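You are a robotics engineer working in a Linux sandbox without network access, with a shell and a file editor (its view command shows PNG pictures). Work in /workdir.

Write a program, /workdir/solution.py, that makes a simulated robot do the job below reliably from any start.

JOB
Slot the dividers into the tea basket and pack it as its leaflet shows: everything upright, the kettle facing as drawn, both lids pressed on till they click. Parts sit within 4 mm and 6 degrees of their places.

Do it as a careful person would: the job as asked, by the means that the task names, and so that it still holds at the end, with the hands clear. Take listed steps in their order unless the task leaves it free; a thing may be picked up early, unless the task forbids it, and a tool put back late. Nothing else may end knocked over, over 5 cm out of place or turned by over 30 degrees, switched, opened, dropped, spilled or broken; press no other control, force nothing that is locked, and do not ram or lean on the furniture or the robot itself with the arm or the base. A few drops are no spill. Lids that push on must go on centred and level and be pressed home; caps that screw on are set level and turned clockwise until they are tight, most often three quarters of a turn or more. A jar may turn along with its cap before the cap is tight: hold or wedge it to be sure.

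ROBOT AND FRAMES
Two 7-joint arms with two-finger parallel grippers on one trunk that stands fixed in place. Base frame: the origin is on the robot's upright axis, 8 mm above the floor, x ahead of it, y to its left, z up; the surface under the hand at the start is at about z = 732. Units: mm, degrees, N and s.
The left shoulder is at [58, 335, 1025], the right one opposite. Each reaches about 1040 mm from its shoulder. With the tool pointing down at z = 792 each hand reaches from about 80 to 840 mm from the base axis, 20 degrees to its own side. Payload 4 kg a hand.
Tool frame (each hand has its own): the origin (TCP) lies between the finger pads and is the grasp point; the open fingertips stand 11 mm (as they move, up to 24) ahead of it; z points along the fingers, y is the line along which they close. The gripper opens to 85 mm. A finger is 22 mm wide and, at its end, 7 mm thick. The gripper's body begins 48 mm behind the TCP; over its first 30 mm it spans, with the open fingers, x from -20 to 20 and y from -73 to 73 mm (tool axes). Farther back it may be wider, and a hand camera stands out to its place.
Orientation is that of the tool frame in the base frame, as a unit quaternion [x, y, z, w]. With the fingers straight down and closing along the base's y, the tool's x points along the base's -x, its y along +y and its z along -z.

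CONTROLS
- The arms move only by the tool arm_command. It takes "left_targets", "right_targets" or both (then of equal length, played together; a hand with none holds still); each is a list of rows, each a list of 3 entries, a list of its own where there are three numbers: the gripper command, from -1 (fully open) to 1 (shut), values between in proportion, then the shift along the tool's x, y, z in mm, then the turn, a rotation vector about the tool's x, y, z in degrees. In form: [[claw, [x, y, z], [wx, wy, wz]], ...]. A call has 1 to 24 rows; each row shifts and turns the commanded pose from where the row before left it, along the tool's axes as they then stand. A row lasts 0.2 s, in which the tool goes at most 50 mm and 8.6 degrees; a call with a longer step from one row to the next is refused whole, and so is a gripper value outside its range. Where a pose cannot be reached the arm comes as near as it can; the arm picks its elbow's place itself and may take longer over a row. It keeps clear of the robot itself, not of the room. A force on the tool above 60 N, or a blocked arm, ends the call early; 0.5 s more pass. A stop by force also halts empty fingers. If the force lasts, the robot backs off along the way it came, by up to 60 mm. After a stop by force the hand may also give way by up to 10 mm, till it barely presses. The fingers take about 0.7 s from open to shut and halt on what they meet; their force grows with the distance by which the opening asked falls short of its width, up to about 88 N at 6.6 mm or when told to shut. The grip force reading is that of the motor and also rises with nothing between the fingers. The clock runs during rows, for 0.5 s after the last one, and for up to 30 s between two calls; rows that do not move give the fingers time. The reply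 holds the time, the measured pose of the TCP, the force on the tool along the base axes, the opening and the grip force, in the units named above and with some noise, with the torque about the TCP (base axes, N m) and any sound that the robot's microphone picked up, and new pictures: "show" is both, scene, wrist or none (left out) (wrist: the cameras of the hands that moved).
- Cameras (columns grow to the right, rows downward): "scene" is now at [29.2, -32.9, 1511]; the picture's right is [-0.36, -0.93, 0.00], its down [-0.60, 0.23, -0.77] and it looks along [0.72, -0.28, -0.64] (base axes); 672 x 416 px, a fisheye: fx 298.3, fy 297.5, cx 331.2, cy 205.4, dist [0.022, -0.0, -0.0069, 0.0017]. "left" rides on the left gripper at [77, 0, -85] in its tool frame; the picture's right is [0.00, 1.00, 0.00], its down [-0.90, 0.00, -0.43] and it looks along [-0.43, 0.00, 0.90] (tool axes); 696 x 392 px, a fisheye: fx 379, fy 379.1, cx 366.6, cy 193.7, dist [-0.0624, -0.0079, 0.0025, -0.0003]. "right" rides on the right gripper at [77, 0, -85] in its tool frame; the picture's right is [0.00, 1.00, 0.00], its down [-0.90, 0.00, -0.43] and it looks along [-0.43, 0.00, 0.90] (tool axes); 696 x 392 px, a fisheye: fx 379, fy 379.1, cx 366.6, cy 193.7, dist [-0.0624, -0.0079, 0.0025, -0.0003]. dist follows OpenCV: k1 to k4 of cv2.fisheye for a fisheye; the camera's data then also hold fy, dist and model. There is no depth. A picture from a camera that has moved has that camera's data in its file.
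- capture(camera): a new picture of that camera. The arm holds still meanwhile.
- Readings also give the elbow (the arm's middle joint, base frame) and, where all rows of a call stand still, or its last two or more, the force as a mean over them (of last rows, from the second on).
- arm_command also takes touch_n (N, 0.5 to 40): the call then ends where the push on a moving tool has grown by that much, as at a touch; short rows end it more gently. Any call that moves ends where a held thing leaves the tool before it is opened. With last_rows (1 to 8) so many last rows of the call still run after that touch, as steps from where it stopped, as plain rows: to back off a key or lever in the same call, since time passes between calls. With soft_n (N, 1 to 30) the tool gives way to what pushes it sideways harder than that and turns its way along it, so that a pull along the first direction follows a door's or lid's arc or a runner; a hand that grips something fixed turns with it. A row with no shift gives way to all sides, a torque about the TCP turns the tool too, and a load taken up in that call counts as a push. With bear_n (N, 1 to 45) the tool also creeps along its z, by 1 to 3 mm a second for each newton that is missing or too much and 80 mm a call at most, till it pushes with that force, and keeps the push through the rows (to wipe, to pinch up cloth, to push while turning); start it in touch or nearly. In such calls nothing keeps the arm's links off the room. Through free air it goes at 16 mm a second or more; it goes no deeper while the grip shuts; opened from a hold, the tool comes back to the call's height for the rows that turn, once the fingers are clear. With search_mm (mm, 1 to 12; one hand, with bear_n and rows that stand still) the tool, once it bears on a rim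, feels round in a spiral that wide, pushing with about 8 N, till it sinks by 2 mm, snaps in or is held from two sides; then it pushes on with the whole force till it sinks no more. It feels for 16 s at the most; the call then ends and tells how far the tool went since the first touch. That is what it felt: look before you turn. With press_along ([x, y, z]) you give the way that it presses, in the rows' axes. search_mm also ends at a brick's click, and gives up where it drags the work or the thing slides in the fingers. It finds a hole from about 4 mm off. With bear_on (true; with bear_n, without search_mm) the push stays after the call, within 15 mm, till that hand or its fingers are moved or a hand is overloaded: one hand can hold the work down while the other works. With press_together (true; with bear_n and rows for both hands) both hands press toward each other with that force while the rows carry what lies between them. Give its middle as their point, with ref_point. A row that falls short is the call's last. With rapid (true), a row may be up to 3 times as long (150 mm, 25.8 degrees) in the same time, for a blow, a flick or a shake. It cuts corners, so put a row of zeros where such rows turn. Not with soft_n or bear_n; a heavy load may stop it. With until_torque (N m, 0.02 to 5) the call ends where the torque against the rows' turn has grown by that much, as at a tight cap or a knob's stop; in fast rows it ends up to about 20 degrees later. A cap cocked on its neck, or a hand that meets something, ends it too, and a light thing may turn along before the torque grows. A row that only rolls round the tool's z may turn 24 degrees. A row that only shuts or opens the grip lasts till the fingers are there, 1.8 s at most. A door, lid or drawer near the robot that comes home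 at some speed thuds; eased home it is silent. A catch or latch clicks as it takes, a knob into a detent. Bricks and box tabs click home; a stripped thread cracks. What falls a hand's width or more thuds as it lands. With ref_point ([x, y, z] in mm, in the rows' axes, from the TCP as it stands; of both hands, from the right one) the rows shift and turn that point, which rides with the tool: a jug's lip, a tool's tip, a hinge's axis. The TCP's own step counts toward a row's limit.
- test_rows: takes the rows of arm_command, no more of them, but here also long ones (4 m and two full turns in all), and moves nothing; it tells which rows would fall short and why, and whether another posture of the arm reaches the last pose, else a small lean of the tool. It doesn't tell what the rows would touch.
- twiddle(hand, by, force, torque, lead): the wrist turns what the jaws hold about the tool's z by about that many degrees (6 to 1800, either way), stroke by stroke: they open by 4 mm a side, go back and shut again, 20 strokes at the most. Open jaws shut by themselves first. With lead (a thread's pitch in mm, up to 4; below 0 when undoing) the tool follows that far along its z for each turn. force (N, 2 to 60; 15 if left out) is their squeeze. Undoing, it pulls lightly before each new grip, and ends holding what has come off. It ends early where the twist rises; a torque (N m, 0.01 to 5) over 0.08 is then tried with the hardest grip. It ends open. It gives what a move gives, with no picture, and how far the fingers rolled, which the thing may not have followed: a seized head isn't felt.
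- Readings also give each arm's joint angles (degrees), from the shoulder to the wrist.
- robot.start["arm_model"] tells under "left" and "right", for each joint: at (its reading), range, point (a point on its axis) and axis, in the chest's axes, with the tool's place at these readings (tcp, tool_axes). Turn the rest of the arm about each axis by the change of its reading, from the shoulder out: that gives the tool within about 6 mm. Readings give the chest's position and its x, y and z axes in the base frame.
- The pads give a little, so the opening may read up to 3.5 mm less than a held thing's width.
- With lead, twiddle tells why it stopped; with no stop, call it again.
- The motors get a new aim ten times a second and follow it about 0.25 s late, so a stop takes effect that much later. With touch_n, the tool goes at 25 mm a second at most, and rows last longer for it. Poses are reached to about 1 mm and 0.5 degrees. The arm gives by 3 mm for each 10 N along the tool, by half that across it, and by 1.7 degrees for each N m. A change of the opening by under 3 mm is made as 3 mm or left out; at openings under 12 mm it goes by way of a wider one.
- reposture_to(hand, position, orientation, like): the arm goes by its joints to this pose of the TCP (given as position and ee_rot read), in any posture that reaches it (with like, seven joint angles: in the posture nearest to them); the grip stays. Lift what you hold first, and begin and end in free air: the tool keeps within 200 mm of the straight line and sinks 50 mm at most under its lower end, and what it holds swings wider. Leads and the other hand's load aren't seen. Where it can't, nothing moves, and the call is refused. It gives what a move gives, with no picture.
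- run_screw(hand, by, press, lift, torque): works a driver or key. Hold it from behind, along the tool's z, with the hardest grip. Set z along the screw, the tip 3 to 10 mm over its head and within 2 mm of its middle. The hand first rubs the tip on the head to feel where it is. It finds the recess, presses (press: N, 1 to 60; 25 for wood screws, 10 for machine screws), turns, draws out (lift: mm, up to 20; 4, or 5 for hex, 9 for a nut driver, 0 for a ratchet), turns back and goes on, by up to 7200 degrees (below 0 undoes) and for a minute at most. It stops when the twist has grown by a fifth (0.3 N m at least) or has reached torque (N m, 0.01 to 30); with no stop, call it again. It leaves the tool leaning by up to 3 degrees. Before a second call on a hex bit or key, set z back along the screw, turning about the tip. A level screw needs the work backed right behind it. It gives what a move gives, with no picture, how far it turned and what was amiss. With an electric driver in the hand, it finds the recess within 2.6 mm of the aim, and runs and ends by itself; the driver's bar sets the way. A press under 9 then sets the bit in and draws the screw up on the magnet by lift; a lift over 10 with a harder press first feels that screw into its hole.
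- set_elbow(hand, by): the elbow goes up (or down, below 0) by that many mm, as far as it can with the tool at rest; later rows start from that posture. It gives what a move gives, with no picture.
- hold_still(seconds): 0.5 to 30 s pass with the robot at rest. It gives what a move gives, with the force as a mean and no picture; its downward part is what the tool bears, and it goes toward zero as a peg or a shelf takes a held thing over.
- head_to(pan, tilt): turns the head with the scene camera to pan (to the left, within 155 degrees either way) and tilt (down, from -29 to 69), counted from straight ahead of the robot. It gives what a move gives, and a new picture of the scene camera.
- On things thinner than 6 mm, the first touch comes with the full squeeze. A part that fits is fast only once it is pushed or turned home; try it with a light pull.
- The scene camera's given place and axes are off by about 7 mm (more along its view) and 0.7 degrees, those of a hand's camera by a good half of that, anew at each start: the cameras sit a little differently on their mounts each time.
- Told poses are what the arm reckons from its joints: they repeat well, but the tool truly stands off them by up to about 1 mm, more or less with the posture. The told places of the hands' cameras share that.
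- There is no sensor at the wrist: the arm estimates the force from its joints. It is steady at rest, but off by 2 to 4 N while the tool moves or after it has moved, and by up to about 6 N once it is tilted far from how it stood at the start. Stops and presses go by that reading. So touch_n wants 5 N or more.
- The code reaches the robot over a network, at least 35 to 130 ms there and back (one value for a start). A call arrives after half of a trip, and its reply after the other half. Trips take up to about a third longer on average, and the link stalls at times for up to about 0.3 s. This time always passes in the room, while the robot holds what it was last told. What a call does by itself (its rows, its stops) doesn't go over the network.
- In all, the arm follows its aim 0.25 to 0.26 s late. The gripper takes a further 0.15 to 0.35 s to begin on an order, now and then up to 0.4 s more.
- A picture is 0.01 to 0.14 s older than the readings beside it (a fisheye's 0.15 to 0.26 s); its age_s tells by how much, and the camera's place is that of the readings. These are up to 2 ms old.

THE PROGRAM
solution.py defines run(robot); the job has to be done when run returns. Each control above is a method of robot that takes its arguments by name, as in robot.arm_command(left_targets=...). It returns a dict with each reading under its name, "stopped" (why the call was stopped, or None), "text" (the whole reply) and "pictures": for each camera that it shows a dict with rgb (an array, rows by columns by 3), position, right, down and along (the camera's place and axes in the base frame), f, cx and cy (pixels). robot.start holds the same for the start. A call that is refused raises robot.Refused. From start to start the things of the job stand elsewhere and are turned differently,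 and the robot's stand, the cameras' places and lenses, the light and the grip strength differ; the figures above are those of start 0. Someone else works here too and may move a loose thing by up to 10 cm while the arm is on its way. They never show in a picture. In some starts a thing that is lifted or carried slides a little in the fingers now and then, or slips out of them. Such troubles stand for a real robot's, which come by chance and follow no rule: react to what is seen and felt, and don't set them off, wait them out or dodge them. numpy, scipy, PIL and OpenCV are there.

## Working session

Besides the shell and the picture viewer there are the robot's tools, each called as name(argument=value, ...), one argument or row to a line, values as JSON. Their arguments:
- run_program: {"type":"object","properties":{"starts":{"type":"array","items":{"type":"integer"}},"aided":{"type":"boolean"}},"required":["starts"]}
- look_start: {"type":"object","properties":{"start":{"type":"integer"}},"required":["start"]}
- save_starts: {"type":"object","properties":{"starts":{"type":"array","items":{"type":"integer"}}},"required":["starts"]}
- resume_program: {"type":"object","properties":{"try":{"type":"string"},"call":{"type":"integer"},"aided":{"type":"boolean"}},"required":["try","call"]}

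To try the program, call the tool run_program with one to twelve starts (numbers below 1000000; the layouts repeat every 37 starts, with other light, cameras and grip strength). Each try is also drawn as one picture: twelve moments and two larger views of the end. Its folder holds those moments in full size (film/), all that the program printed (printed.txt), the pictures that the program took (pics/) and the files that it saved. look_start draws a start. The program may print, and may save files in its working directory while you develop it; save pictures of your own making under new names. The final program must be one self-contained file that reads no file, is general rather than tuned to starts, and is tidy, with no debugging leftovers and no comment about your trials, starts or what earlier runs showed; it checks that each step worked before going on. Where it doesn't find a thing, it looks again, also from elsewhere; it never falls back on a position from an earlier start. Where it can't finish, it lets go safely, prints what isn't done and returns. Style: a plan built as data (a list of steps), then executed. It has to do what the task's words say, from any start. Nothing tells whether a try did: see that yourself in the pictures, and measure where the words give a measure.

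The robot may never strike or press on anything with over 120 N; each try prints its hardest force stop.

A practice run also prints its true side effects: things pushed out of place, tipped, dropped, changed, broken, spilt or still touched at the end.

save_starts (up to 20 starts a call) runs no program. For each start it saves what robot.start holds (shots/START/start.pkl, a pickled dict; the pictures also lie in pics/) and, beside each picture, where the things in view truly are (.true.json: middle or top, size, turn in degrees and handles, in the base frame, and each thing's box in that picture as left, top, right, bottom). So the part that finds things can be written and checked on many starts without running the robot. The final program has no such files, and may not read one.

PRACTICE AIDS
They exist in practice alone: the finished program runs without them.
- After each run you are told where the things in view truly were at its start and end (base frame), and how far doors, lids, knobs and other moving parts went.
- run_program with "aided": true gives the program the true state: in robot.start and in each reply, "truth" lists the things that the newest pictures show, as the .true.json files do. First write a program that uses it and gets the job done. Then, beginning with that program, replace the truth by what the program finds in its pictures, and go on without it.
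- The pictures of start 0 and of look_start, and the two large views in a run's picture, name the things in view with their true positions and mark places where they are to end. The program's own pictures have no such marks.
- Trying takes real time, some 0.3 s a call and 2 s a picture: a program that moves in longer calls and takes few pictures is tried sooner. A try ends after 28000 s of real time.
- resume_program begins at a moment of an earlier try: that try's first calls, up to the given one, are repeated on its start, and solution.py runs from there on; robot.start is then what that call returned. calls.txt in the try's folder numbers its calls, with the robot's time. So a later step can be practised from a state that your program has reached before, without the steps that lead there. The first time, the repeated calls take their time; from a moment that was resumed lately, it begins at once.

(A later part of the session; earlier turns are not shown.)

```bash
cd /workdir/dev/src; cat 45_hand* 48_find*
```

```text
# ---------------------------------------------------------------- motion

HOVER = 60
LIGHT_GRIP = 3.5
HARDEST_PRESS = 49


class Hand:
    """One arm with its gripper and camera. Its setbacks are the poses at which something went wrong."""

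    def __init__(self, robot, name, room):
        start = robot.start
        chest = shift(*start["chest position"])
        chest[:3, :3] = np.transpose(start["chest axes"])
        self.robot, self.name, self.room = robot, name, room
        self.side = 1 if name == "left" else -1
        self.arm = Arm(start["arm_model"][name], chest)
        self.home = self.lookout = shift(370, 335 * self.side, 1070) @ turn(z=70 * self.side) @ DOWN
        self.mount, self.claw, self.parked = np.eye(4), -1.0, False
        self.grasp, self.clicked, self.aim, self.setbacks = None, False, None, []
        self.read(start)
        self.at_rest = self.arm.skeleton(self.angles[None])[0]
        room.hands.append(self)

    def read(self, reply):
        self.pose = shift(*reply[self.name + "_position"])
        self.pose[:3, :3] = Rotation.from_quat(reply[self.name + "_ee_rot"]).as_matrix()
        self.angles = np.array(reply[self.name + "_joint angles"])
        self.gap = float(np.clip(reply[self.name + "_finger_gap"], 0, 85.4))
        self.force = np.array(reply[self.name + "_wrist_force"])
        self.grip = reply[self.name + "_finger_force"]
        self.clicked |= "snap" in str(reply.get("heard"))
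        return reply

    @property
    def other(self):
        return next(hand for hand in self.room.hands if hand is not self)

    @property
    def load(self):
        return next((part for part in self.room.parts if part.carrier is self), None)

    @property
    def grips(self):
        return self.grip > 1.5 and self.gap > 1.6

    def cloud(self):
        """Points all over the gripper and its load, in the tool's frame."""
        cloud, load = gripper(round(self.gap)).cloud, self.load
        return np.vstack([cloud, apply(load.local, load.shape.cloud)]) if load else cloud

    def order(self, control, **arguments):
        """Use one of the robot's controls; returns why it was stopped, if it was."""
        try:
            return self.read(getattr(self.robot, control)(**arguments))["stopped"]
        except self.robot.Refused as refusal:
            raise Trouble(f"the {self.name} arm refuses: {refusal}") from refusal

    def rows(self, rows, **options):
        return self.order("arm_command", **{self.name + "_targets": rows}, **options)

    def rest(self, count=1, **options):
        return self.rows([[self.claw, [0, 0, 0], [0, 0, 0]]] * count, **options)

    def set_gap(self, gap):
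        self.claw = float(np.clip(1 - gap / 42.5, -1, 1))
        self.rest()

    def close_on(self, kind, width):
        """Shut the fingers on a thing; on a frail one by degrees, each time anew, till they just hold it."""
        for squeeze in np.arange(0.5, kind.squeeze, 0.5) if kind.frail else []:
            self.set_gap(width - squeeze)
            self.rest(2)
            if self.grip > LIGHT_GRIP:
                return
            self.set_gap(width + 5)
        self.set_gap(width - kind.squeeze)
        self.rest(2)

    def look(self):
        self.rest()
        view = View(self.robot.capture(camera=self.name)["pictures"][self.name], self.mount,
                    [Body(fingers(round(self.gap)), self.pose)])
        view.gap = self.gap
        if self.load:
            view.screens.append(Body(self.load.shape, self.load.pose))
        return view

    def play(self, path, **options):
        """Go through closely spaced poses; returns why the arm stopped early, if it did."""
        for first in range(0, len(path), 24):
            poses = np.array([self.pose, *path[first:first + 24]])
            steps = inv(poses[:-1]) @ poses[1:]
            stopped = self.rows([[self.claw, step[:3, 3].tolist(), rotation_vector(step).tolist()] for step in steps],
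                                **options)
            if stopped:
                return stopped
        return None

    def margin(self, angles):
        """Above zero where a posture keeps off the joints' ends, the room and the other arm."""
        return np.minimum(self.arm.slack(angles), self.room.arm_room(self, angles) / 3)

    def postures(self, pose):
        """The postures in which the arm can take a pose, as (how awkward it is, joint angles)."""
        postures = self.arm.postures(pose)
        margins = self.margin(postures) if len(postures) else []
        return [(12 / margin + rank / 3, postures[rank]) for rank, margin in enumerate(margins) if margin > 1.5]

    def postures_near(self, pose, angles, limit=np.inf):
        """The postures for a pose that differ from these angles by less than limit, the best first."""
        rated = [(strain, np.abs(posture - angles).max(), posture) for strain, posture in self.postures(pose)]
        return [posture for _, change, posture in sorted(rated, key=lambda r: r[0] + r[1] / 40) if change < limit]

    def strain(self, *poses):
        """How awkward the worst of these poses is for the arm; infinite if it can't be taken."""
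        worst = 0
        for pose in poses:
            if worst < np.inf:
                worst = max(worst, min((strain for strain, _ in self.postures(pose)), default=np.inf))
        return worst

    def raised(self, angles, z):
        """A like posture with the tool at least this high, drawn toward the shoulder as far as its reach demands."""
        pose = self.arm.forward(angles[None])[0][0]
        inward = unit((self.arm.shoulder - pose[:3, 3])[:2])
        poses = [shift(*inward * distance) @ at_height(pose, z) for distance in range(0, 200, 30) if z > pose[2, 3] + 6]
        return next((posture for pose in poses for posture in self.postures_near(pose, angles, 70)), angles)

    def routes(self, goal, lowest):
        """The stops of ways to a pose, as postures: first those that cross above the height lowest."""
        low = min(self.pose[2, 3], goal[2, 3])
        tiers = max(low, lowest) + np.array([0, 25, 60, 110, 180]), np.arange(low, lowest, 40)[::-1]
        hub = self.arm.postures(shift(450, 200 * self.side, 1050) @ DOWN)[0]
        ends = self.postures_near(goal, self.angles)[:3]
        for levels, by_hub in itertools.product(tiers, (False, True)):
            for end, z in itertools.product(ends, levels):
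                up, over = self.raised(self.angles, z), self.raised(end, z)
                turning = [np.r_[hub[:6], stop[6]] for stop in (up, over) if by_hub]
                yield [self.angles, up, *turning, over, end]

    def way_to(self, goal):
        """The postures, one for each row, of the first route to a pose that is clear."""
        cloud = self.cloud()

        def gaps(poses):
            return self.room.gaps(swept(poses, cloud), [self.load])

        ends = gaps([self.pose, goal])
        wanted = np.minimum(ends ** 2 / 36, ends - 3)
        hang = max(-(cloud @ pose[2, :3]).min() for pose in (self.pose, goal))
        across = np.linalg.norm((goal - self.pose)[:2, 3]) > 30
        lowest = self.room.skyline(self.pose[:3, 3], goal[:3, 3]) + hang + 25 if across else 0
        for stops in self.routes(goal, lowest):
            track = self.arm.track(stops)
            margins = self.margin(track)
            if margins.min() > min(margins[0], 1) - 1 and (gaps(self.arm.forward(track)[0]) > wanted).all():
                return track[2::2]
        raise Trouble(f"the {self.name} hand finds no clear way")

    def keeps_to(self, track, path):
        """For how many rows the arm, which picks its elbow's place itself, stays well enough on a track."""
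        angles = self.angles[None]
        for row, (planned, pose, least) in enumerate(zip(track, path, np.minimum(self.margin(track), 8) - 3)):
            before, (angles, miss) = angles, self.arm.approach(angles, pose, 3)
            strays = np.abs(angles - before).max() > 28 or np.abs(angles - planned).max() > 70
            if strays or miss[0] > 3 or self.margin(angles)[0] < least:
                return row
        return len(track)

    def swing_elbow(self, angles):
        quaternion = Rotation.from_matrix(self.pose[:3, :3]).as_quat()
        self.order("reposture_to", hand=self.name, position=self.pose[:3, 3].tolist(),
                   orientation=quaternion.tolist(), like=angles.tolist())

    def go(self, goal, precise=True):
        """Travel to a pose, with the other arm out of the way."""
        if not self.other.parked:
            self.other.park()
        self.parked = False
        self.travel(goal)
        if precise:
            self.settle(goal)

    def travel(self, goal):
        easier = self.postures_near(self.pose, self.angles, 100)
        if easier and self.margin(self.angles[None])[0] < 0:
            self.swing_elbow(easier[0])
        track = self.way_to(goal)
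        path = [*self.arm.forward(track)[0][:-1], goal]
        while path:
            count = max(self.keeps_to(track, path), 1)
            stopped = self.play(path[:count])
            if stopped:
                raise Trouble(f"the {self.name} hand was stopped: {stopped}")
            if count < len(path):
                self.swing_elbow(track[count - 1])
            track, path = track[count:], path[count:]

    def look_at(self, point, distance, yaw, pitch=22):
        """A picture of a point; the hand leans toward its shoulder if it can't get there otherwise."""
        hinge = unit(np.cross([0, 0, 1], self.arm.shoulder - point))
        for lean, farther in itertools.product((0, 12, 24, 36), (0, 50)):
            pose = (shift(*point) @ turn(*lean * hinge) @ turn(z=yaw) @ turn(y=180 - pitch)
                    @ shift(z=-distance - farther) @ inv(CAMERA))
            if self.strain(pose) < 4 and self.room.gaps(apply(pose, self.cloud()), [self.load]).min() > 20:
                self.go(pose, precise=False)
                return self.look()
        return None

    def choose_home(self, work):
        """Park from now on well away from this point but watching it, in a way that is easy for the arm."""
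        def cost(home):
            lookout = facing(home, work)
            nearness = 380 - np.linalg.norm(lookout[:2, 3] - work[:2])
            return self.strain(home, lookout) + max(nearness, 0) / 60 + max(-nearness, 0) / 300

        self.home = min((shift(x, y * self.side, 1070) @ turn(z=yaw * self.side) @ DOWN
                         for x in (370, 310, 250, 200) for y in (335, 395, 455) for yaw in (200, 230, 260)), key=cost)
        self.lookout, self.parked = facing(self.home, work), False

    def park(self):
        self.travel(self.home if self.load else self.lookout)
        self.parked, self.at_rest = True, self.arm.skeleton(self.angles[None])[0]

    def settle(self, goal):
        """Make up for what a move has left."""
        for _ in range(2):
            distance, angle = difference(self.pose, goal)
            if distance > 0.6 or angle > 0.3:
                self.play(between(self.pose, goal))

    def slide(self, goal, touch=None):
        """Move straight to a pose nearby; returns why the hand stopped short, if it did."""
        step = max(difference(self.pose, goal)[0] / 23, 4 if touch else 20)
        return self.play(between(self.pose, goal, step), **({"touch_n": touch} if touch else {}))

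    def back_out(self):
        """Draw the empty fingers back and open them, even if the robot halts as the thing stays behind."""
        goal = self.pose @ shift(z=-HOVER)
        if "left the tool" in str(self.slide(goal)):
            self.slide(goal)
        self.set_gap(85)

    def withdraw(self):
        """Back away from the work: upward with a load, else along the opened fingers."""
        low = self.pose[2, 3] < self.home[2, 3] - 130
        if self.load and low:
            self.slide(shift(z=HOVER) @ self.pose)
        elif low:
            self.set_gap(self.gap + 8)
            self.back_out()
        elif not self.load:
            self.set_gap(85)

    def press(self):
        """Push straight down, step by step, till something clicks or the push is spent; then ease off."""
        start, pushed = self.pose, np.zeros(6)
        for _ in range(20):
            way = (self.pose - start)[:3, 3]
            if self.clicked or self.force[2] > HARDEST_PRESS or way[2] < -7:
                break
            step = np.r_[np.r_[-0.8 * way[:2], -2.5] @ self.pose[:3, :3], rotation_vector(inv(self.pose) @ start) / 2]
            if self.rows([[self.claw, step[:3].tolist(), step[3:].tolist()]]):
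                return
            pushed += step
        back = (np.r_[(self.pose - start)[:3, 3] @ self.pose[:3, :3], 0, 0, 0] - pushed) / 4
        self.rows([[self.claw, back[:3].tolist(), back[3:].tolist()]] * 4)


# ---------------------------------------------------------------- finding things in pictures

Find = namedtuple("Find", "score kind pose")

LEVEL, SHOVED, LOOSE = (4, 4, 0, 0, 0, 4), (12, 12, 0, 0, 0, 6), (4, 4, 4, 6, 6, 6)
SEATED, SLIDING = (0.8, 0.7, 0.8, 1, 1, 1), (3, 0.7, 3, 1, 5, 1)
SURE, LIKELY, GONE = 0.72, 0.45, 0.33
STAGES = ("standing", "astray", "lying", "propped")


def spaced(low, high, step):
    """The middles of equal stretches, none longer than step, that fill a range."""
    ends = np.linspace(low, high, int(np.ceil((high - low) / step)) + 1)
    return (ends[1:] + ends[:-1]) / 2


def laid(shape, pose, point):
    """The pose moved so that the shape's middle is over the point and its lowest corner level with it."""
    body = Body(shape, pose)
    return shift(*point - np.r_[middle(body)[:2], heights(body)[0]]) @ pose


def search(shape, poses, views, reach, spread, others=(), reaches=(8, 3, 1.5), keep=3):
    """The best fits of a shape that start within reach of one of the poses, as (match, pose)."""
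    starts = []
    for score, pose in sorted((scan(Body(shape, pose), views, reach) for pose in poses), key=lambda found: -found[0]):
        if len(starts) < keep and all(np.any(np.array(difference(pose, start)) > (12, 20)) for start in starts):
            starts.append(pose)
    return sorted((fit(Body(shape, pose), views, spread, others, reaches=reaches) for pose in starts),
                  key=lambda found: -found[0])


def yaws(symmetry):
    return [turn(z=yaw) for yaw in np.arange(0, 360 / symmetry, 15)]


def stances(kind, room, stage):
    """Poses from which to seek a kind of thing at one of the STAGES."""
    board, basket = room.one(BOARD).pose, room.one(BASKET).pose
    xs, ys = spaced(-430, 430, 80), spaced(-160, 160, 80)
    on_board = [board @ shift(x, y) for x in xs for y in ys]
    on_board = [spot for spot in on_board if (np.abs((inv(basket) @ spot)[:2, 3]) > (125, 80)).any()]
    beside = [board @ shift(x, y, -10) for x in [*xs, 470, 550] for y in [-200, *ys, 200] if x > 430 or abs(y) > 160]
    inside = [basket @ shift(x, y, FLOOR) for x in spaced(-120, 120, 80) for y in (-40, 40)]
    edges = ([board @ shift(x, 160 * side, -10) @ turn(z=90 * side) for x in xs for side in (1, -1)]
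             + [board @ shift(430, y, -10) for y in ys])
    upright, lying = yaws(kind.symmetry), [yaw @ rest for yaw in yaws(1) for rest in kind.rests]
    choices = {"standing": [(on_board, upright)],
               "astray": [(beside + inside, upright), (edges, [turn(y=16) @ yaw for yaw in upright])],
               "lying": [(beside + on_board + inside, lying)],
               "propped": [(beside + inside, [yaw @ turn(y=60) for yaw in yaws(1) if kind.rests])]}
    if kind in DIVIDERS:
        racked = [spot @ shift(z=STAND_FLOOR) for spot in on_board]
        choices["standing"] = [([board @ shift(x, 0, STAND_FLOOR) for x in xs[:3]], [turn(z=90)])]
        choices["astray"] = [(racked, [turn(z=yaw) for yaw in range(60, 121, 6)]), (inside, yaws(2)[::6])]
    return [laid(kind.shape, spot @ attitude, spot[:3, 3])
            for spots, attitudes in choices[stage] for spot in spots for attitude in attitudes]


def overlaps(body, others):
    points = apply(body.pose, body.shape.cloud)
    return any(np.mean(other.shape.distance(apply(inv(other.pose), points)) < -2) > 0.04 for other in others)


def rate(kind, pose, views, others):
    """How surely a thing of this kind is at this pose: about 1 for certain, 0 where it can't be."""
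    body = Body(kind.shape, pose)
    if kind.hue and np.linalg.norm(hue(body, kind.hue_from, views, others) - kind.hue) > 0.36:
        return 0.0
    solid = [other for other in others if not (kind in DIVIDERS and other.kind in (STAND, *DIVIDERS))]
    return 0.0 if overlaps(body, solid) else match(body, views, others) / kind.clarity


def settled(kind, pose, views, room, others):
    """The pose refitted flat on what is under it, if the pictures agree with that."""
    body = Body(kind.shape, pose)
    centre, up = middle(body), pose[2, :3]
    ground = room.ground(centre)
    wanted = max(((rest @ spin)[2, :3] for rest in (np.eye(4), *kind.rests) for spin in alike(kind)), key=up.dot)
    if up @ wanted < np.cos(np.radians(13)) or abs(heights(body)[0] - ground) > 5.5:
        return pose
    flat = laid(kind.shape, pose @ turn(*np.degrees(np.cross(wanted, up))), np.r_[centre[:2], ground])
    score, flat = fit(Body(kind.shape, flat), views, LEVEL, others, reaches=(4, 1.5))
    return flat if score > 0.82 * match(body, views, others) else pose


def seek(kind, poses, views, room, reach=44, keep=4):
    """Finds of a kind of thing that start from these poses."""
    others, finds = room.screening(), []
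    for view in views:
        view.blot_out(others)
    for _, pose in search(kind.shape, poses, views, reach, LEVEL if kind in DIVIDERS else LOOSE, others, keep=keep):
        pose = settled(kind, pose, views, room, others)
        finds.append(Find(rate(kind, pose, views, others), kind, pose))
    return finds


def refit(part, views, room):
    """Bring a part's pose up to date; returns whether the pictures bear it out.

    It keeps its height and tilt unless several pictures speak against that.
    """
    others = room.screening(part)
    score, pose = fit(part, views, LEVEL, others)
    if score < SURE * part.kind.clarity:
        wide_score, wide = fit(part, views, SHOVED, others, reaches=(18, 6, 3, 1.5))
        if wide_score > 1.1 * score + 0.1:
            score, pose = wide_score, wide
    if part.kind is not BASKET:
        loose_score, loose = fit(Body(part.shape, pose), views, LOOSE, others)
        if len(views) > 1 and loose_score > 1.1 * score + 0.1:
            score, pose = loose_score, loose
        elif loose_score > 1.4 * score + 0.1 and max(difference(pose, loose)) > 5:
            return False
    if score > GONE * part.kind.clarity:
        part.set(pose, part.carrier)
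    return score > GONE * part.kind.clarity


def refit_load(hand, view, room):
    """Find out, from the hand's own view and one from the side, whether its load has slid in the fingers."""
    load, basket, aside = hand.load, room.one(BASKET), hand.other.look()
    aside.screens.append(Body(gripper(round(hand.gap)), hand.pose))
    score, pose = fit(basket, [aside], (2, 2, 2, 0, 0, 0), [load, *room.screening(basket)], reaches=(4, 1.5))
    if score > LIKELY:
        aside.told = basket.pose @ inv(pose) @ aside.told
    view.screens.pop()
    views, others = [aside] if load.kind in DIVIDERS else [aside, view], room.screening()
    score, pose = fit(load, views, SLIDING, others, hand.pose)
    if score > 1.2 * fit(load, views, SEATED, others, hand.pose, (2, 1.5))[0] + 0.1:
        load.set(pose, hand)
```

```bash
cd /workdir/dev/src; cat 50_survey* 60_choose*
```

```text
# ---------------------------------------------------------------- looking around

# Where each hand looks, in the board's frame (x to the robot's right, y away from it), and from which side.
SURVEY = {"left": [(-100, -130, 0), (-340, -60, 0), (-310, 40, 70)],
          "right": [(120, -140, 0), (330, -150, 0), (300, 80, 0), (460, 90, -20), (450, -20, -80)]}


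class Surveyor:
    """Fills the room with what the cameras show."""

    def __init__(self, robot, room):
        self.robot, self.room = robot, room
        self.ready, self.rounds, self.close_ups = False, 0, []

    def get_bearings(self):
        """Find the furniture and the basket, calibrate the hands' cameras, and find the parts."""
        room = self.room
        room.parts = room.of(TRUNK, WALL)
        for hand in room.hands:
            hand.park()
        self.overview()
        basket, board = room.one(BASKET), room.one(BOARD)
        for hand in room.hands:
            hand.choose_home(middle(basket) + [0, 0, 50])
        close, views = [], []
        for hand in room.hands:
            rough = basket.pose
            close += self.calibrate(hand)
            if not views:
                board.set(basket.pose @ inv(rough) @ board.pose)
            views += self.survey(hand)
        ends = [basket.pose @ turn(z=yaw) for yaw in (0, 180)]
        basket.set(max(ends, key=lambda pose: match(Body(RIBS, pose), close, [basket])))
        self.find_furniture(close + views, 12)
        self.ready = True
        self.take_stock(close + views)
        if room.missing():
            self.search_everywhere()

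    def overview(self):
        """The basket and the furniture, roughly, from the head's camera."""
        room = self.room
        for pan, tilt_down in ((0, 55), (-15, 50), (15, 60)):
            view = View(self.robot.head_to(pan=pan, tilt=tilt_down)["pictures"]["scene"], np.eye(4))
            view.blot_out([])
            poses = [shift(x, y, 745) @ turn(z=yaw) for x in spaced(350, 850, 100) for y in spaced(-300, 300, 100)
                     for yaw in range(-180, 0, 6)]
            score, pose = search(BASKET.shape, poses, [view], 52, (5, 5, 8, 0, 0, 3), reaches=(12, 6, 3))[0]
            if score > 0.33:
                break
        else:
            raise Trouble("the basket is not to be seen")
        basket = room.add(BASKET, pose)
        room.add(BASKET_FLOOR, pose, basket)
        view.blot_out([basket])
        poses = [shift(x, y, 0) @ shift(*pose[:3, 3]) @ turn(z=yaw) for x in (-100, 0, 100) for y in (-100, 0, 100)
                 for yaw in range(-130, -50, 2)]
        board = room.add(BOARD, search(BOARD.shape, poses, [view], 52, (5, 5, 0, 0, 0, 1), [basket], (12, 6, 3))[0][1])
        room.add(TABLE, board.pose, board)
        room.add(LEAFLET, board.pose, board)
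        self.find_furniture([view], 0)

    def find_furniture(self, views, doubt):
        """Find the wall and the leaflet; doubt is how far off the board's known place may be."""
        room = self.room
        basket, board = room.one(BASKET), room.one(BOARD)
        if doubt:
            level = Body(BOARD.shape, at_height(board.pose, basket.pose[2, 3]))
            board.set(fit(level, views, (5, 5, 0, 0, 0, 1), [basket], reaches=(doubt, 4, 1.5))[1])
        for view in views:
            view.blot_out([basket, board])
        walls = [shift(x) @ turn(z=yaw) for x in spaced(520, 720, 40) for yaw in range(-6, 7, 2)]
        leaflets = [shift(x, y, -10) @ turn(z=yaw) for x in spaced(0, 320, 80) for y in (220, 300)
                    for yaw in range(-12, 13, 3)]
        for kind, places, reach in ((WALL, walls, 20), (LEAFLET, leaflets, 40)):
            found = search(kind.shape, [board.pose @ place for place in places], views, reach, (4, 4, 0, 0, 0, 1.5),
                           [basket], (12, 6, 3))
            room.one(kind).set(found[0][1], board)

    def calibrate(self, hand):
        """Find a hand camera's error by looking at the basket from three sides."""
        basket = self.room.one(BASKET)
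        hand.mount[:] = np.eye(4)
        views = [hand.look_at(middle(basket), 280, yaw * hand.side) for yaw in (180, 90, 10)]
        views = [view for view in views if view]
        if len(views) > 1:
            self.seek_basket(views[-1:], 30, 4)
            basket.set(calibrate(hand.mount, basket, views, ()))
            if min(match(basket, [view]) for view in views) > 0.5:
                return views
        raise Trouble(f"the {hand.name} camera could not be calibrated")

    def seek_basket(self, views, reach, twist):
        basket = self.room.one(BASKET)
        for view in views:
            view.blot_out([])
        offsets = spaced(-reach, reach, 60)
        poses = [shift(x, y) @ basket.pose @ turn(z=yaw) for x in offsets for y in offsets
                 for yaw in range(-twist, twist + 1, 2)]
        basket.set(search(BASKET.shape, poses, views, 32, (4, 4, 0, 0, 0, 2))[0][1])

    def survey(self, hand):
        """Pictures of a hand's side of the table, from other angles in each round."""
        board, aside = self.room.one(BOARD).pose, (0, 40, -40)[self.rounds % 3]
        views = [hand.look_at(apply(board, np.array([x, y, 30])), 330, heading(board) + 90 + yaw + aside)
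                 for x, y, yaw in SURVEY[hand.name]]
        return [view for view in views if view]

    def look_round(self, point, distance, count=3):
        """Pictures of a point from several sides."""
        hands = sorted(self.room.hands, key=lambda hand: -hand.side * point[1])
        hand = next((hand for hand in hands if not hand.load), hands[0])
        views = []
        for yaw in (10, 90, 170, 50, 130, 220):
            if len(views) < count:
                views += filter(None, [hand.look_at(point, distance, yaw * hand.side)])
        return views

    def look_again(self, point):
        """Find out how things now stand near a point, and farther off if something has gone."""
        views = self.look_round(point, 300)
        self.review(views)
        self.take_stock(views)
        if self.room.missing():
            self.search_everywhere()

    def search_everywhere(self):
        self.rounds += 1
        views = self.look_round(middle(self.room.one(BASKET)), 300, 2)
        views += [view for hand in self.room.hands for view in self.survey(hand)]
        self.review(views)
        self.take_stock(views)

    def review(self, views):
        """Bring the known things up to date, and forget those that are no longer where they were."""
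        room = self.room
        basket = room.one(BASKET)
        if exposure(basket, views, room.screening(basket)) > 150 and match(basket, views, room.screening(basket)) < 0.4:
            self.seek_basket(views, 120, 24)
        for part in [basket, *room.of(*PACKED)]:
            if part.carrier in room.hands or part.carrier and part.kind in DIVIDERS:
                continue
            shows = exposure(part, views, room.screening(part)) > max(30, 0.35 * exposure(part, views, []))
            if shows and not refit(part, views, room) and part is not basket:
                room.parts.remove(part)

    def take_stock(self, views):
        """Seek the missing things in these pictures, and look closer at what is in doubt."""
        room, doubts, self.close_ups = self.room, [], []
        for stage in STAGES:
            kinds = room.missing()
            while kinds:
                finds = [find for kind in kinds for find in seek(kind, stances(kind, room, stage), views, room)]
                doubts += finds
                added = [find.kind for find in sorted(finds, key=lambda find: -find.score) if self.accept(find, views)]
                kinds = [kind for kind in room.missing() if kind in added]
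        for find in sorted(doubts, key=lambda find: -find.score):
            if find.kind in room.missing() and rate(find.kind, find.pose, views, room.screening()) > LIKELY:
                self.examine(find)
        racked = [part for part in room.of(*DIVIDERS) if part.carrier is None]
        if len(racked) == sum(step.kind in DIVIDERS for step in PLAN):
            centre = np.mean([part.pose[:3, 3] for part in racked], 0)
            room.parts = [part for part in room.parts if part.kind is not STAND]
            room.add(STAND, shift(*centre) @ shift(z=-STAND_FLOOR) @ turn(z=heading(racked[0].pose)))

    def accept(self, find, views):
        """Enter a find in the room if it is sure; one that doesn't stand upright gets a closer look first."""
        if find.kind not in self.room.missing() or rate(find.kind, find.pose, views, self.room.screening()) < SURE:
            return False
        if tilt(find.pose) > 1:
            return self.examine(find)
        self.room.add(find.kind, find.pose)
        return True

    def examine(self, find):
        """Look closely at a find, and enter it in the room if it holds up."""
        point = middle(Body(find.kind.shape, find.pose))
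        views = next((views for aim, views in self.close_ups if np.linalg.norm(aim - point) < 60), None)
        if views is None:
            views = self.look_round(point, 230)
            self.close_ups.append((point, views))
        finds = seek(find.kind, [find.pose], views, self.room, reach=4) if views else []
        if finds and finds[0].score > (0.5 if self.rounds else 0.6):
            self.room.add(find.kind, finds[0].pose)
            return True
        return False


# ---------------------------------------------------------------- choosing grasps

Move = namedtuple("Move", "cost hand part grasp goal")

RELEASE = 8
AWKWARD, TOO_HARD = 9, 45


def opening(width, play):
    return round(min(max(width + play, 15), 85))


def tightness(room, part, tool, width, play=RELEASE):
    """How closely the gripper passes other things on its way in and out; infinite where it would touch."""
    backs = np.linspace(0, HOVER, 4)
    points = np.vstack([swept([tool @ shift(z=-back) for back in backs], gripper(opening(width, play)).cloud),
                        swept([shift(z=back) @ tool for back in backs], gripper(round(width)).cloud)])
    gaps = room.gaps(points, [part])
    rolls_aside = [other.kind.symmetry == ROUND and other.fallen for other in room.parts]
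    gaps = np.where(rolls_aside, np.maximum(gaps, 2.5 + gaps / 6), gaps)
    return np.sum(6 / gaps - 6 / FAR) if gaps.min() > 1.2 else np.inf


def efforts(room, part, tool, width, rise=85):
    """What it costs each hand to take or leave a part with the tool at this pose, and to hold it so far above."""
    lean = 180 - tilt(tool)
    cost = (lean / 35) ** 2 + tightness(room, part, tool, width) if lean < 67 else np.inf
    if cost == np.inf:
        return [cost] * len(room.hands)
    poses = (shift(z=rise) @ tool, tool, tool @ shift(z=-HOVER))
    return [cost + hand.strain(*poses) + max(-hand.side * tool[1, 3] - 60, 0) / 30
            + 4 * sum(max(difference(tool, setback)) < 25 for setback in hand.setbacks) for hand in room.hands]


def best_move(room, part, holds, goals):
    """The easiest way to bring a part to one of the goals in one grasp, or None."""
    best, limit, turns = None, TOO_HARD, alike(part.kind)
    ends = [goal @ spin for goal in goals for spin in turns]
    for hold in sorted(holds, key=lambda hold: hold.cost):
        if hold.cost >= limit or not ends:
            break
        takes = np.array([efforts(room, part, part.pose @ spin @ hold.pose, hold.width, HOVER) for spin in turns])
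        if hold.cost + takes.min() >= limit:
            continue
        leaves = np.array([efforts(room, part, end @ hold.pose, hold.width) for end in ends])
        twists = np.array([[difference(part.pose @ spin, end)[1] for end in ends] for spin in turns])
        costs = hold.cost + takes[:, None] + leaves + twists[..., None] / 300
        i, j, k = np.unravel_index(costs.argmin(), costs.shape)
        if costs[i, j, k] < limit:
            limit = costs[i, j, k]
            best = Move(limit, room.hands[k], part, hold._replace(pose=turns[i] @ hold.pose), ends[j] @ inv(turns[i]))
    return best


def best_landing(room, hand, goals):
    """The easiest way to bring a hand's load to one of the goals, or None."""
    part = hand.load
    moves = [Move(efforts(room, part, end @ inv(part.local), hand.grasp.width)[room.hands.index(hand)]
                  + difference(part.pose, end)[1] / 300, hand, part, hand.grasp, end)
             for end in (goal @ spin for goal in goals for spin in alike(part.kind))]
    return min((move for move in moves if move.cost < TOO_HARD), key=lambda move: move.cost, default=None)


def best_touch(room, part, x, gap):
    """The hand and the tool's pose that most easily set the fingertips on a part's top, x from its middle."""
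    point = (x, 0, part.shape.corners[:, 2].max() + 10)
    tools = [part.pose @ hold.pose for hold in grasps([point], gap, range(0, 360, 45))]
    costs = np.array([efforts(room, part, tool, gap, 0) for tool in tools])
    if costs.min() > TOO_HARD:
        raise Trouble(f"the top of the {part.kind.name} is out of reach")
    i, k = np.unravel_index(costs.argmin(), costs.shape)
    return room.hands[k], tools[i]


def free_spots(room, part, count=4):
    """Places on the board with much room about them, the ones near the part preferred."""
    board = room.one(BOARD).pose
    others = np.vstack([apply(other.pose, other.shape.cloud[::3]) for other in room.screening(part)])[:, :2]
    spots = [board @ shift(x, y) for x in range(-380, 381, 20) for y in range(-120, 121, 20)]
    spaces = np.array([np.linalg.norm(others - spot[:2, 3], axis=1).min() for spot in spots])
    merits = np.minimum(spaces, 110) - np.array([difference(spot, part.pose)[0] for spot in spots]) / 10
    chosen = []
    for i in np.argsort(-merits):
        roomy = spaces[i] > np.linalg.norm(part.shape.corners[:, :2], axis=1).max() + 15
        if roomy and len(chosen) < count and all(difference(spots[i], spot)[0] > 70 for spot in chosen):
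            chosen.append(spots[i])
    return chosen


def beds(room, part, spots):
    """Poses in which a part can lie at these spots so that a slanting hand easily stands it up."""
    def strain(bed):
        return min(hand.strain(bed @ shift(z=40) @ turn(y=225) @ turn(z=roll)) for hand in room.hands for roll in (0, 180))

    easy = sorted((spot @ yaw for spot in spots for yaw in yaws(1)[::3] if part.kind.rests), key=strain)[:8]
    return [laid(part.shape, bed @ turn(z=-np.degrees(np.arctan2(rest[1, 2], rest[0, 2]))) @ rest, bed[:3, 3])
            for bed in easy for rest in part.kind.rests]
```

```bash
cd /workdir/dev/src; cat 70_pack*; cat ../x_run.py; cat ../lk.py
```

```text
# ---------------------------------------------------------------- packing

ATTEMPTS = 10
NEAT, TOLERATED, NEAR = (2.4, 3.5), (4, 6), (16, 35)
FEELERS = [(0, 0), (2, 0), (-2, 0), (0, 2), (0, -2), (4, 0), (-4, 0)]


def within(part, goal, tolerance):
    """Whether a part is at a place, to within so many mm and degrees."""
    local, period = inv(goal) @ part.pose, 360 / part.kind.symmetry
    twist = 0 if part.kind.symmetry == ROUND else abs((heading(local) + period / 2) % period - period / 2)
    off = np.linalg.norm(apply(local, part.shape.middle) - part.shape.middle)
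    return off < tolerance[0] and max(tilt(local), twist) < tolerance[1]


class Packer:
    """Carries out the steps of the plan, checks each and mends what goes wrong."""

    def __init__(self, robot):
        self.room = Room()
        self.hands = [Hand(robot, name, self.room) for name in ("left", "right")]
        self.surveyor = Surveyor(robot, self.room)
        self.focus = None

    def work(self, plan):
        """Do the steps in their order, look the result over, and redo what is amiss."""
        self.persist(lambda attempt: self.surveyor.ready, self.surveyor.get_bearings)
        for _ in range(3):
            for step in plan:
                self.persist(lambda attempt: self.done(step, NEAT if attempt < 3 else TOLERATED),
                             lambda: self.advance(step))
            self.surveyor.look_again(middle(self.room.one(BASKET)))
            if not self.undone(plan):
                return

    def persist(self, finished, action):
        """Repeat an action till it has had its effect, taking stock after each mishap."""
        trouble, shaken = Trouble("a part keeps ending up out of place"), False
        for attempt in range(ATTEMPTS):
            try:
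                if shaken:
                    self.recover()
                    shaken = False
                if finished(attempt):
                    return
                action()
            except Trouble as mishap:
                trouble, shaken = mishap, True
        if shaken or not finished(ATTEMPTS):
            raise trouble

    def goal(self, step):
        return self.room.one(step.on).pose @ step.place

    def occupant(self, step, tolerance=NEAR):
        parts = [part for part in self.room.of(step.kind) if part.carrier not in self.hands and self.room.of(step.on)]
        return next((part for part in parts if within(part, self.goal(step), tolerance)), None)

    def done(self, step, tolerance):
        """Whether the step's part is in its place, or has become one with its lid or its vessel."""
        return not self.room.expected[step.kind] or not step.makes and self.occupant(step, tolerance) is not None

    def undone(self, plan):
        return [step for step in plan if not self.done(step, TOLERATED)]

    def advance(self, step):
        """Move a part to the step's place, or else to where it can be taken there from."""
        room, carrier = self.room, self.room.one(step.on)
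        placed = [self.occupant(other) for other in PLAN[:PLAN.index(step)]]
        parts = [part for part in room.of(step.kind) if part not in placed]
        parts = [part for part in parts if part.carrier in self.hands or part is self.occupant(step)] or parts
        if not parts:
            self.focus = None
            raise Trouble(f"the {step.kind.name} is not to be found")
        vacant = [self.goal(other) for other in PLAN if other.kind is step.kind and not self.occupant(other)]
        move = self.cheapest(parts, [self.goal(step)], upright=True)
        if move is None or move.cost > 1.5 * AWKWARD:
            move = self.cheapest([part for part in parts if part.carrier is not carrier], vacant, upright=True) or move
        if move is None:
            move, carrier = self.detour(parts), room.one(BOARD)
        place = inv(carrier.pose) @ move.goal
        try:
            if not move.hand.load:
                self.pick(move)
            if step.makes and carrier.kind is step.on:
                self.press_on(move.hand, step, place)
            else:
                self.put(move.hand, carrier, place)
        except Trouble:
            move.hand.setbacks.append(move.hand.aim)
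            raise

    def cheapest(self, parts, goals, upright=False):
        moves = []
        for part in parts:
            if part.carrier in self.hands:
                moves.append(best_landing(self.room, part.carrier, goals))
            elif not (part.fallen and upright):
                holds = part.kind.side_grasps if part.fallen else part.kind.top_grasps
                moves.append(best_move(self.room, part, holds, goals))
        return min(filter(None, moves), key=lambda move: move.cost, default=None)

    def detour(self, parts):
        """A move that puts one of the parts where it is easier to take: upright, or else lying on a free spot."""
        for part in parts:
            spots = free_spots(self.room, part)
            upright = [spot @ yaw for spot in spots for yaw in yaws(part.kind.symmetry)[::2]]
            move = self.cheapest([part], [part.origin] if part.kind in DIVIDERS else upright)
            if move is None or move.cost > AWKWARD and part.fallen and part.carrier is None:
                move = self.cheapest([part], beds(self.room, part, spots)) or move
            if move:
                return move
        self.focus = middle(parts[0])
        raise Trouble(f"there is no way to move the {parts[0].kind.name}")

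    def confirm(self, part, view):
        if not refit(part, [view], self.room):
            self.focus = middle(part)
            raise Trouble(f"the {part.kind.name} is not where it was")

    def pick(self, move):
        room, hand, part, grasp = self.room, move.hand, move.part, move.grasp
        self.focus, hand.aim = middle(part), part.pose @ grasp.pose
        hand.set_gap(85)
        hand.go(part.pose @ grasp.pose @ shift(z=-HOVER))
        self.confirm(part, hand.look())
        tool = part.pose @ grasp.pose
        play = min((20, 14, RELEASE), key=lambda play: tightness(room, part, tool, grasp.width, play) + 20 / play)
        hand.set_gap(opening(grasp.width, play))
        hand.settle(tool @ shift(z=-HOVER))
        stopped = hand.slide(tool, touch=8)
        if stopped and difference(hand.pose, tool)[0] > 3:
            raise Trouble(f"something is in the way at the {part.kind.name}")
        if not stopped:
            hand.settle(tool)
        if fit(part, [hand.look()], LEVEL, room.screening(part))[0] < GONE * part.kind.clarity:
            raise Trouble(f"the {part.kind.name} is not between the fingers")
        hand.close_on(part.kind, grasp.width)
        if not hand.grips:
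            raise Trouble(f"the fingers missed the {part.kind.name}")
        hand.grasp = grasp
        part.set(hand.pose @ inv(grasp.pose), hand)
        if hand.slide(shift(z=HOVER) @ hand.pose) or not hand.grips:
            raise Trouble(f"the {part.kind.name} did not come up")

    def put(self, hand, carrier, place):
        part = hand.load
        short = self.lower(hand, carrier, place, 12)
        part.set(carrier.pose @ place, carrier)
        hand.set_gap(opening(hand.grasp.width, RELEASE))
        if part.kind in DIVIDERS and carrier.kind is BASKET and short > 3:
            for end in (1, -1, 1):
                hand.back_out()
                hand, short = self.touch(part, end * (part.shape.corners[:, 0].max() - 30), 0, 15)
            if short > 3:
                raise Impasse(f"the {part.kind.name} is jammed")
        self.stand_back(hand, part)

    def press_on(self, hand, step, place):
        """Set a lid on its vessel and press it till it clicks: as it is held, or else with the fingertips on top."""
        lid, vessel, width, hand.clicked = hand.load, self.room.one(step.on), hand.grasp.width, False
        self.lower(hand, vessel, place, 5.5)
        hand.press()
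        lid.set(vessel.pose @ place, vessel)
        hand.set_gap(opening(width, RELEASE))
        if not hand.clicked:
            self.stand_back(hand, lid)
        if not hand.clicked and within(lid, vessel.pose @ place, TOLERATED):
            hand, _ = self.touch(lid, 0, max(width - 28, 0), 6)
            hand.press()
        if not hand.clicked:
            raise Trouble(f"the {lid.kind.name} does not click")
        self.stand_back(hand, self.room.join(step))

    def touch(self, part, x, gap, force):
        """Set fingertips on a part's top, x from its middle; returns the hand and how far short it stopped."""
        hand, tool = best_touch(self.room, part, x, gap)
        hand.clicked = False
        hand.go(tool @ shift(z=-HOVER))
        hand.set_gap(gap)
        hand.slide(shift(z=-1.5) @ tool, touch=force)
        return hand, (hand.pose - tool)[2, 3]

    def stand_back(self, hand, part):
        """Leave a part, and see where it has come to rest."""
        hand.back_out()
        view = hand.look()
        if part.carrier is not self.room.one(BOARD):
            self.confirm(self.room.one(BASKET), view)
        self.confirm(part, view)

    def lower(self, hand, carrier, place, allowance):
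        """Bring the load down, feeling about if it catches farther short of its place than is allowed.

        A divider that takes the basket up with it is set back as it was. Returns how far short the load is.
        """
        room, part, basket = self.room, hand.load, self.room.one(BASKET)

        def tool():
            return carrier.pose @ place @ inv(part.local)

        def check():
            view = hand.look()
            if not hand.grips:
                raise Trouble(f"the {part.kind.name} has slipped out")
            if carrier.kind is not BOARD:
                self.confirm(basket, view)
            return view

        self.focus, hand.aim = (carrier.pose @ place)[:3, 3], tool()
        rise = next((rise for rise in range(30, 200, 10)
                     if room.gaps(apply(shift(z=rise) @ tool(), hand.cloud()), [part]).min() > 12), 200)
        hand.go(shift(z=rise) @ tool())
        for offset in FEELERS:
            refit_load(hand, check(), room)
            aim = shift(*(carrier.pose @ place)[:3, :2] @ offset) @ tool()
            hand.settle(shift(z=rise) @ aim)
            if not hand.slide(shift(z=4) @ aim, touch=8):
                hand.settle(shift(z=4) @ aim)
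                hand.slide(shift(z=-1.5) @ aim, touch=6)
            view, short = check(), (hand.pose - aim)[2, 3]
            if short < allowance:
                return short
            refit_load(hand, view, room)
            hand.slide(shift(z=short) @ tool(), touch=8)
            hand.slide(shift(z=rise) @ tool())
            if part.kind in DIVIDERS and carrier is basket and not refit(basket, [hand.look()], room):
                hand.slide(shift(z=short) @ tool(), touch=8)
                return short
        raise Trouble(f"the {part.kind.name} does not go into its place")

    def recover(self):
        """Draw the hands back after a mishap, and find out how things stand."""
        for hand in self.hands:
            hand.rest()
            if hand.load and not hand.grips:
                self.focus = at_height(hand.pose, self.room.one(BOARD).pose[2, 3] + 30)[:3, 3]
                self.room.parts.remove(hand.load)
            hand.withdraw()
        if self.surveyor.ready and self.focus is not None:
            self.surveyor.look_again(self.focus)
        elif self.surveyor.ready:
            self.surveyor.search_everywhere()

    def let_go(self):
        """Set down what is still held, and take the hands away."""
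        for hand in self.hands:
            with contextlib.suppress(Trouble):
                if hand.load:
                    board = self.room.one(BOARD)
                    self.put(hand, board, inv(board.pose) @ self.detour([hand.load]).goal)
            with contextlib.suppress(Trouble):
                if hand.load:
                    hand.slide(at_height(hand.pose, self.room.one(BOARD).pose[2, 3]), touch=8)
                    hand.load.set(hand.load.pose)
                hand.withdraw()
                hand.park()


def run(robot):
    packer = Packer(robot)
    try:
        packer.work(PLAN)
    except (Trouble, Impasse) as trouble:
        print(f"Stopped: {trouble}.")
    packer.let_go()
    undone = [step.kind.name for step in packer.undone(PLAN)]
    print("Not done: " + ", ".join(undone) + "." if undone else "The basket is packed.")


import pickle as _pk, time as _tm, traceback as _tb
_LOG=[]; _EV=[]; _CALLS=[0]; _T0=_tm.time(); _TRUTH=[None]; _PICS=[0]; _P=[None]; _SHORT=[]
def _ps(p): return '(%.1f %.1f %.1f y%.1f t%.1f)'%(*p[:3,3],heading(p),tilt(p))
def _log(*a): print('c%d'%_CALLS[0],*a,file=open('long.txt','a'))
class _Spy:
    def __init__(s,r): s.r=r
    def __getattr__(s,n):
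        a=getattr(s.r,n)
        if n not in('capture','head_to','arm_command','hold_still','reposture_to'): return a
        def f(**k):
            r=a(**k); _CALLS[0]+=1
            if n in('capture','head_to'): _TRUTH[0]=r.get('truth'); s.pic=r['pictures']
            if r.get('stopped') and 'as much as was asked' not in r['stopped'] or r.get('heard'): _log('   !',r.get('stopped'),r.get('heard'))
            return r
        return f
def _snap(room): return [(p.kind.name,p.pose,p.carrier in room.hands) for p in room.parts]
_look=Hand.look
def _look2(self):
    l0=self.load.local if self.load else None
    v=_look(self); v.index=len(_LOG); p=self.robot.pic[self.name]
    _LOG.append(dict(hand=self.name,picture=dict(p,rgb=None),png=cv2.imencode('.jpg',p['rgb'][...,::-1],[1,98,cv2.IMWRITE_JPEG_SAMPLING_FACTOR,0x111111])[1],tool=self.pose,gap=self.gap,mount=self.mount.copy(),truth=_TRUTH[0],call=_CALLS[0],angles=self.angles,parts=_snap(self.room)))
    return v
Hand.look=_look2
_refit_load=refit_load
def refit_load(hand,view,room):
    l0=hand.load.pose; m0=middle(hand.load); _refit_load(hand,view,room); l=hand.load.pose
    _log('   load',view.index,'m%.2f'%match(hand.load,[view]),'gap %.1f grip %.0f'%(hand.gap,hand.grip),*(('SLID',np.round((middle(hand.load)-m0)@hand.pose[:3,:3],1),np.round(rotation_vector(l@inv(l0))@hand.pose[:3,:3],1)) if np.abs(l-l0).max()>1e-6 else ()))
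_refit=refit
def refit(part,views,room):
    p0=part.pose; ok=_refit(part,views,room)
    _log('   refit',part.kind.name,[v.index for v in views][:4],ok,'m%.2f'%match(part,views,room.screening(part)),'d%.1f/%.1f'%difference(p0,part.pose),_ps(part.local) if part.carrier else '')
    return ok
def _wrap(c,n,pre=None,post=None):
    g=getattr(c,n)
    def f(self,*a,**k):
        if pre: pre(self,*a,**k)
        try: r=g(self,*a,**k)
        except Trouble as e:
            if not hasattr(e,'seen'): e.seen=1; _log('TROUBLE',n,e); _SHORT.append('c%d %s'%(_CALLS[0],str(e)[:60]))
            raise
        if post: post(self,r,*a,**k)
        return r
    setattr(c,n,f)
_wrap(Packer,'advance',lambda s,st:_log('STEP',st.kind.name,'t%d'%(_tm.time()-_T0)))
_wrap(Packer,'pick',lambda s,m:_log(' pick',m.hand.name,'cost %.1f'%m.cost,_ps(m.part.pose),'tool',_ps(m.part.pose@m.grasp.pose),'->',_ps(m.goal@m.grasp.pose)),lambda s,r,m:_log('   gap %.1f grip %.0f'%(m.hand.gap,m.hand.grip)))
_wrap(Packer,'lower',None,lambda s,r,h,c,p,sh:_log('   down',c.kind.name,np.round((h.load.pose-c.pose@p)[:3,3],1),'F',np.round(h.force)))
_wrap(Packer,'touch',None,lambda s,r,p,*a:_log('   touch',p.kind.name,r[0].name,'%.1f'%r[1]))
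_wrap(Hand,'press',None,lambda s,r:_log('   pressed',s.clicked,np.round(s.force)))
_wrap(Hand,'slide',None,lambda s,r,g,touch=None:r and _log('   slide stop',np.round((s.pose-g)[:3,3],1),np.round(s.force)))
_wrap(Packer,'recover',lambda s:_log('RECOVER'))
_wrap(Surveyor,'get_bearings',None,lambda s,r:_log('BEARINGS',[k.name for k in s.room.missing()],'t%d'%(_tm.time()-_T0)))
_wrap(Surveyor,'search_everywhere',lambda s:(_log('EVERYWHERE',[k.name for k in s.room.missing()]),_SHORT.append('c%d everywhere'%_CALLS[0])))
_wrap(Surveyor,'examine',None,lambda s,r,f:_log('  examine',f.kind.name,'%.2f'%f.score,_ps(f.pose),r,len(_LOG)-1))
_wrap(Room,'add',None,lambda s,r,k,p,c=None:_log('  add',k.name,_ps(p)))
_wrap(Packer,'__init__',lambda s,r:_P.__setitem__(0,s))
_seek=seek
def seek(kind,poses,views,room,**k):
    F=_seek(kind,poses,views,room,**k)
    if F: _log('   seek',kind.name,len(poses),*['%.2f'%f.score for f in F])
    return F
_run=run
def run(robot):
    try: _run(_Spy(robot))
    except Exception: _log(_tb.format_exc()); print(_tb.format_exc()[-400:])
    finally:
        _pk.dump(dict(log=_LOG,parts=_snap(_P[0].room),mounts={h.name:h.mount for h in _P[0].hands},truth=robot.start.get('truth')),open('log.pkl','wb'))
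        print('calls',_CALLS[0],'t%d'%(_tm.time()-_T0),'; '.join(_SHORT[:6]),len(_SHORT))
"""lk.py run kind idx... : overlay of the believed pose of the nearest part of that kind"""
from dbg import *
setup(globals())
def load(r):
    D=pickle.load(open('/workdir/runs/'+r+'/log.pkl','rb')); return D
def view(D,i):
    e=D['log'][i]; return mkview(e,D['mounts'][e['hand']].copy())
def truth(D,i,kind): return [t for t in D['log'][i]['truth'] or [] if NAMES.get(t['name'])==kind]
def believed(D,i,kind):
    e=D['log'][i]; c=[(n,p,h) for n,p,h in e['parts'] if n==kind]
    return min(c,key=lambda x:np.linalg.norm(x[1][:3,3]-e['tool'][:3,3]))[1]
class FakeRobot:
    Refused=RuntimeError
    def __init__(s,start): s.start=pickle.load(open('/workdir/shots/%d/start.pkl'%(55 if start%37==18 else start%37),'rb'))
def rebuild(D,i,start,parts=None):
    e=D['log'][i]; room=Room(); H={n:Hand(FakeRobot(start),n,room) for n in('left','right')}; room.parts=[]
    for h in H.values():
        h.pose=e['tool'] if h.name==e['hand'] else h.home; P=h.arm.postures(h.pose)
        h.angles=e['angles'] if 'angles' in e and h.name==e['hand'] else P[np.argmax(np.minimum(h.margin(P) if room.parts else h.arm.slack(P),5))]
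        h.at_rest=h.arm.skeleton(h.arm.postures(h.home)[:1])[0]
    h=H[e['hand']]; h.gap=e['gap']
    for n,p,held in parts or e['parts']: room.add(KINDS[n],p,h if held else None)
    return room,h
def explain(h,goal,n=14):
    room=h.room; cloud=h.cloud(); gaps=lambda poses: room.gaps(swept(poses,cloud),[h.load])
    e=gaps([h.pose,goal]); wanted=np.minimum(.7*e,e-4)
    print(h.name,ps(h.pose),h.angles.round(),'margin',h.margin(h.angles[None]),'->',ps(goal),[(round(s,1),p.round()) for s,p in h.postures(goal)][:2])
    hang=max(-(cloud@p[2,:3]).min() for p in(h.pose,goal)); R=list(h.routes(goal,room.skyline(h.pose[:3,3],goal[:3,3])+hang+25))
    for stops in R[::len(R)//n+1]:
        t=h.arm.track(stops); g=gaps(h.arm.forward(t)[0])
        print(' ',len(stops),['%s %.0f<%.0f'%(p.kind.name,x,w) for p,x,w in zip(room.parts,g,wanted) if x<w],h.arm.slack(t).min().round(),room.arm_room(h,t).min().round())
if __name__=='__main__':
    D=load(sys.argv[1]); kind=sys.argv[2]; ims=[]
    for i in map(int,sys.argv[3:]):
        v=view(D,i); p=believed(D,i,kind); b=Body(KINDS[kind].shape,p); c=middle(b)
        t=min(truth(D,i,kind),key=lambda t:np.linalg.norm(t['centre']-c),default=None)
        print(i,ps(p),c.round(1),t and (t['centre'],t['yaw'],t['tilt']))
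        ims.append(label(overlay(v,[b],others=v.screens,size=440),str(i)))
    cv2.imwrite('/workdir/v/a.png',montage(ims,3,1))
```

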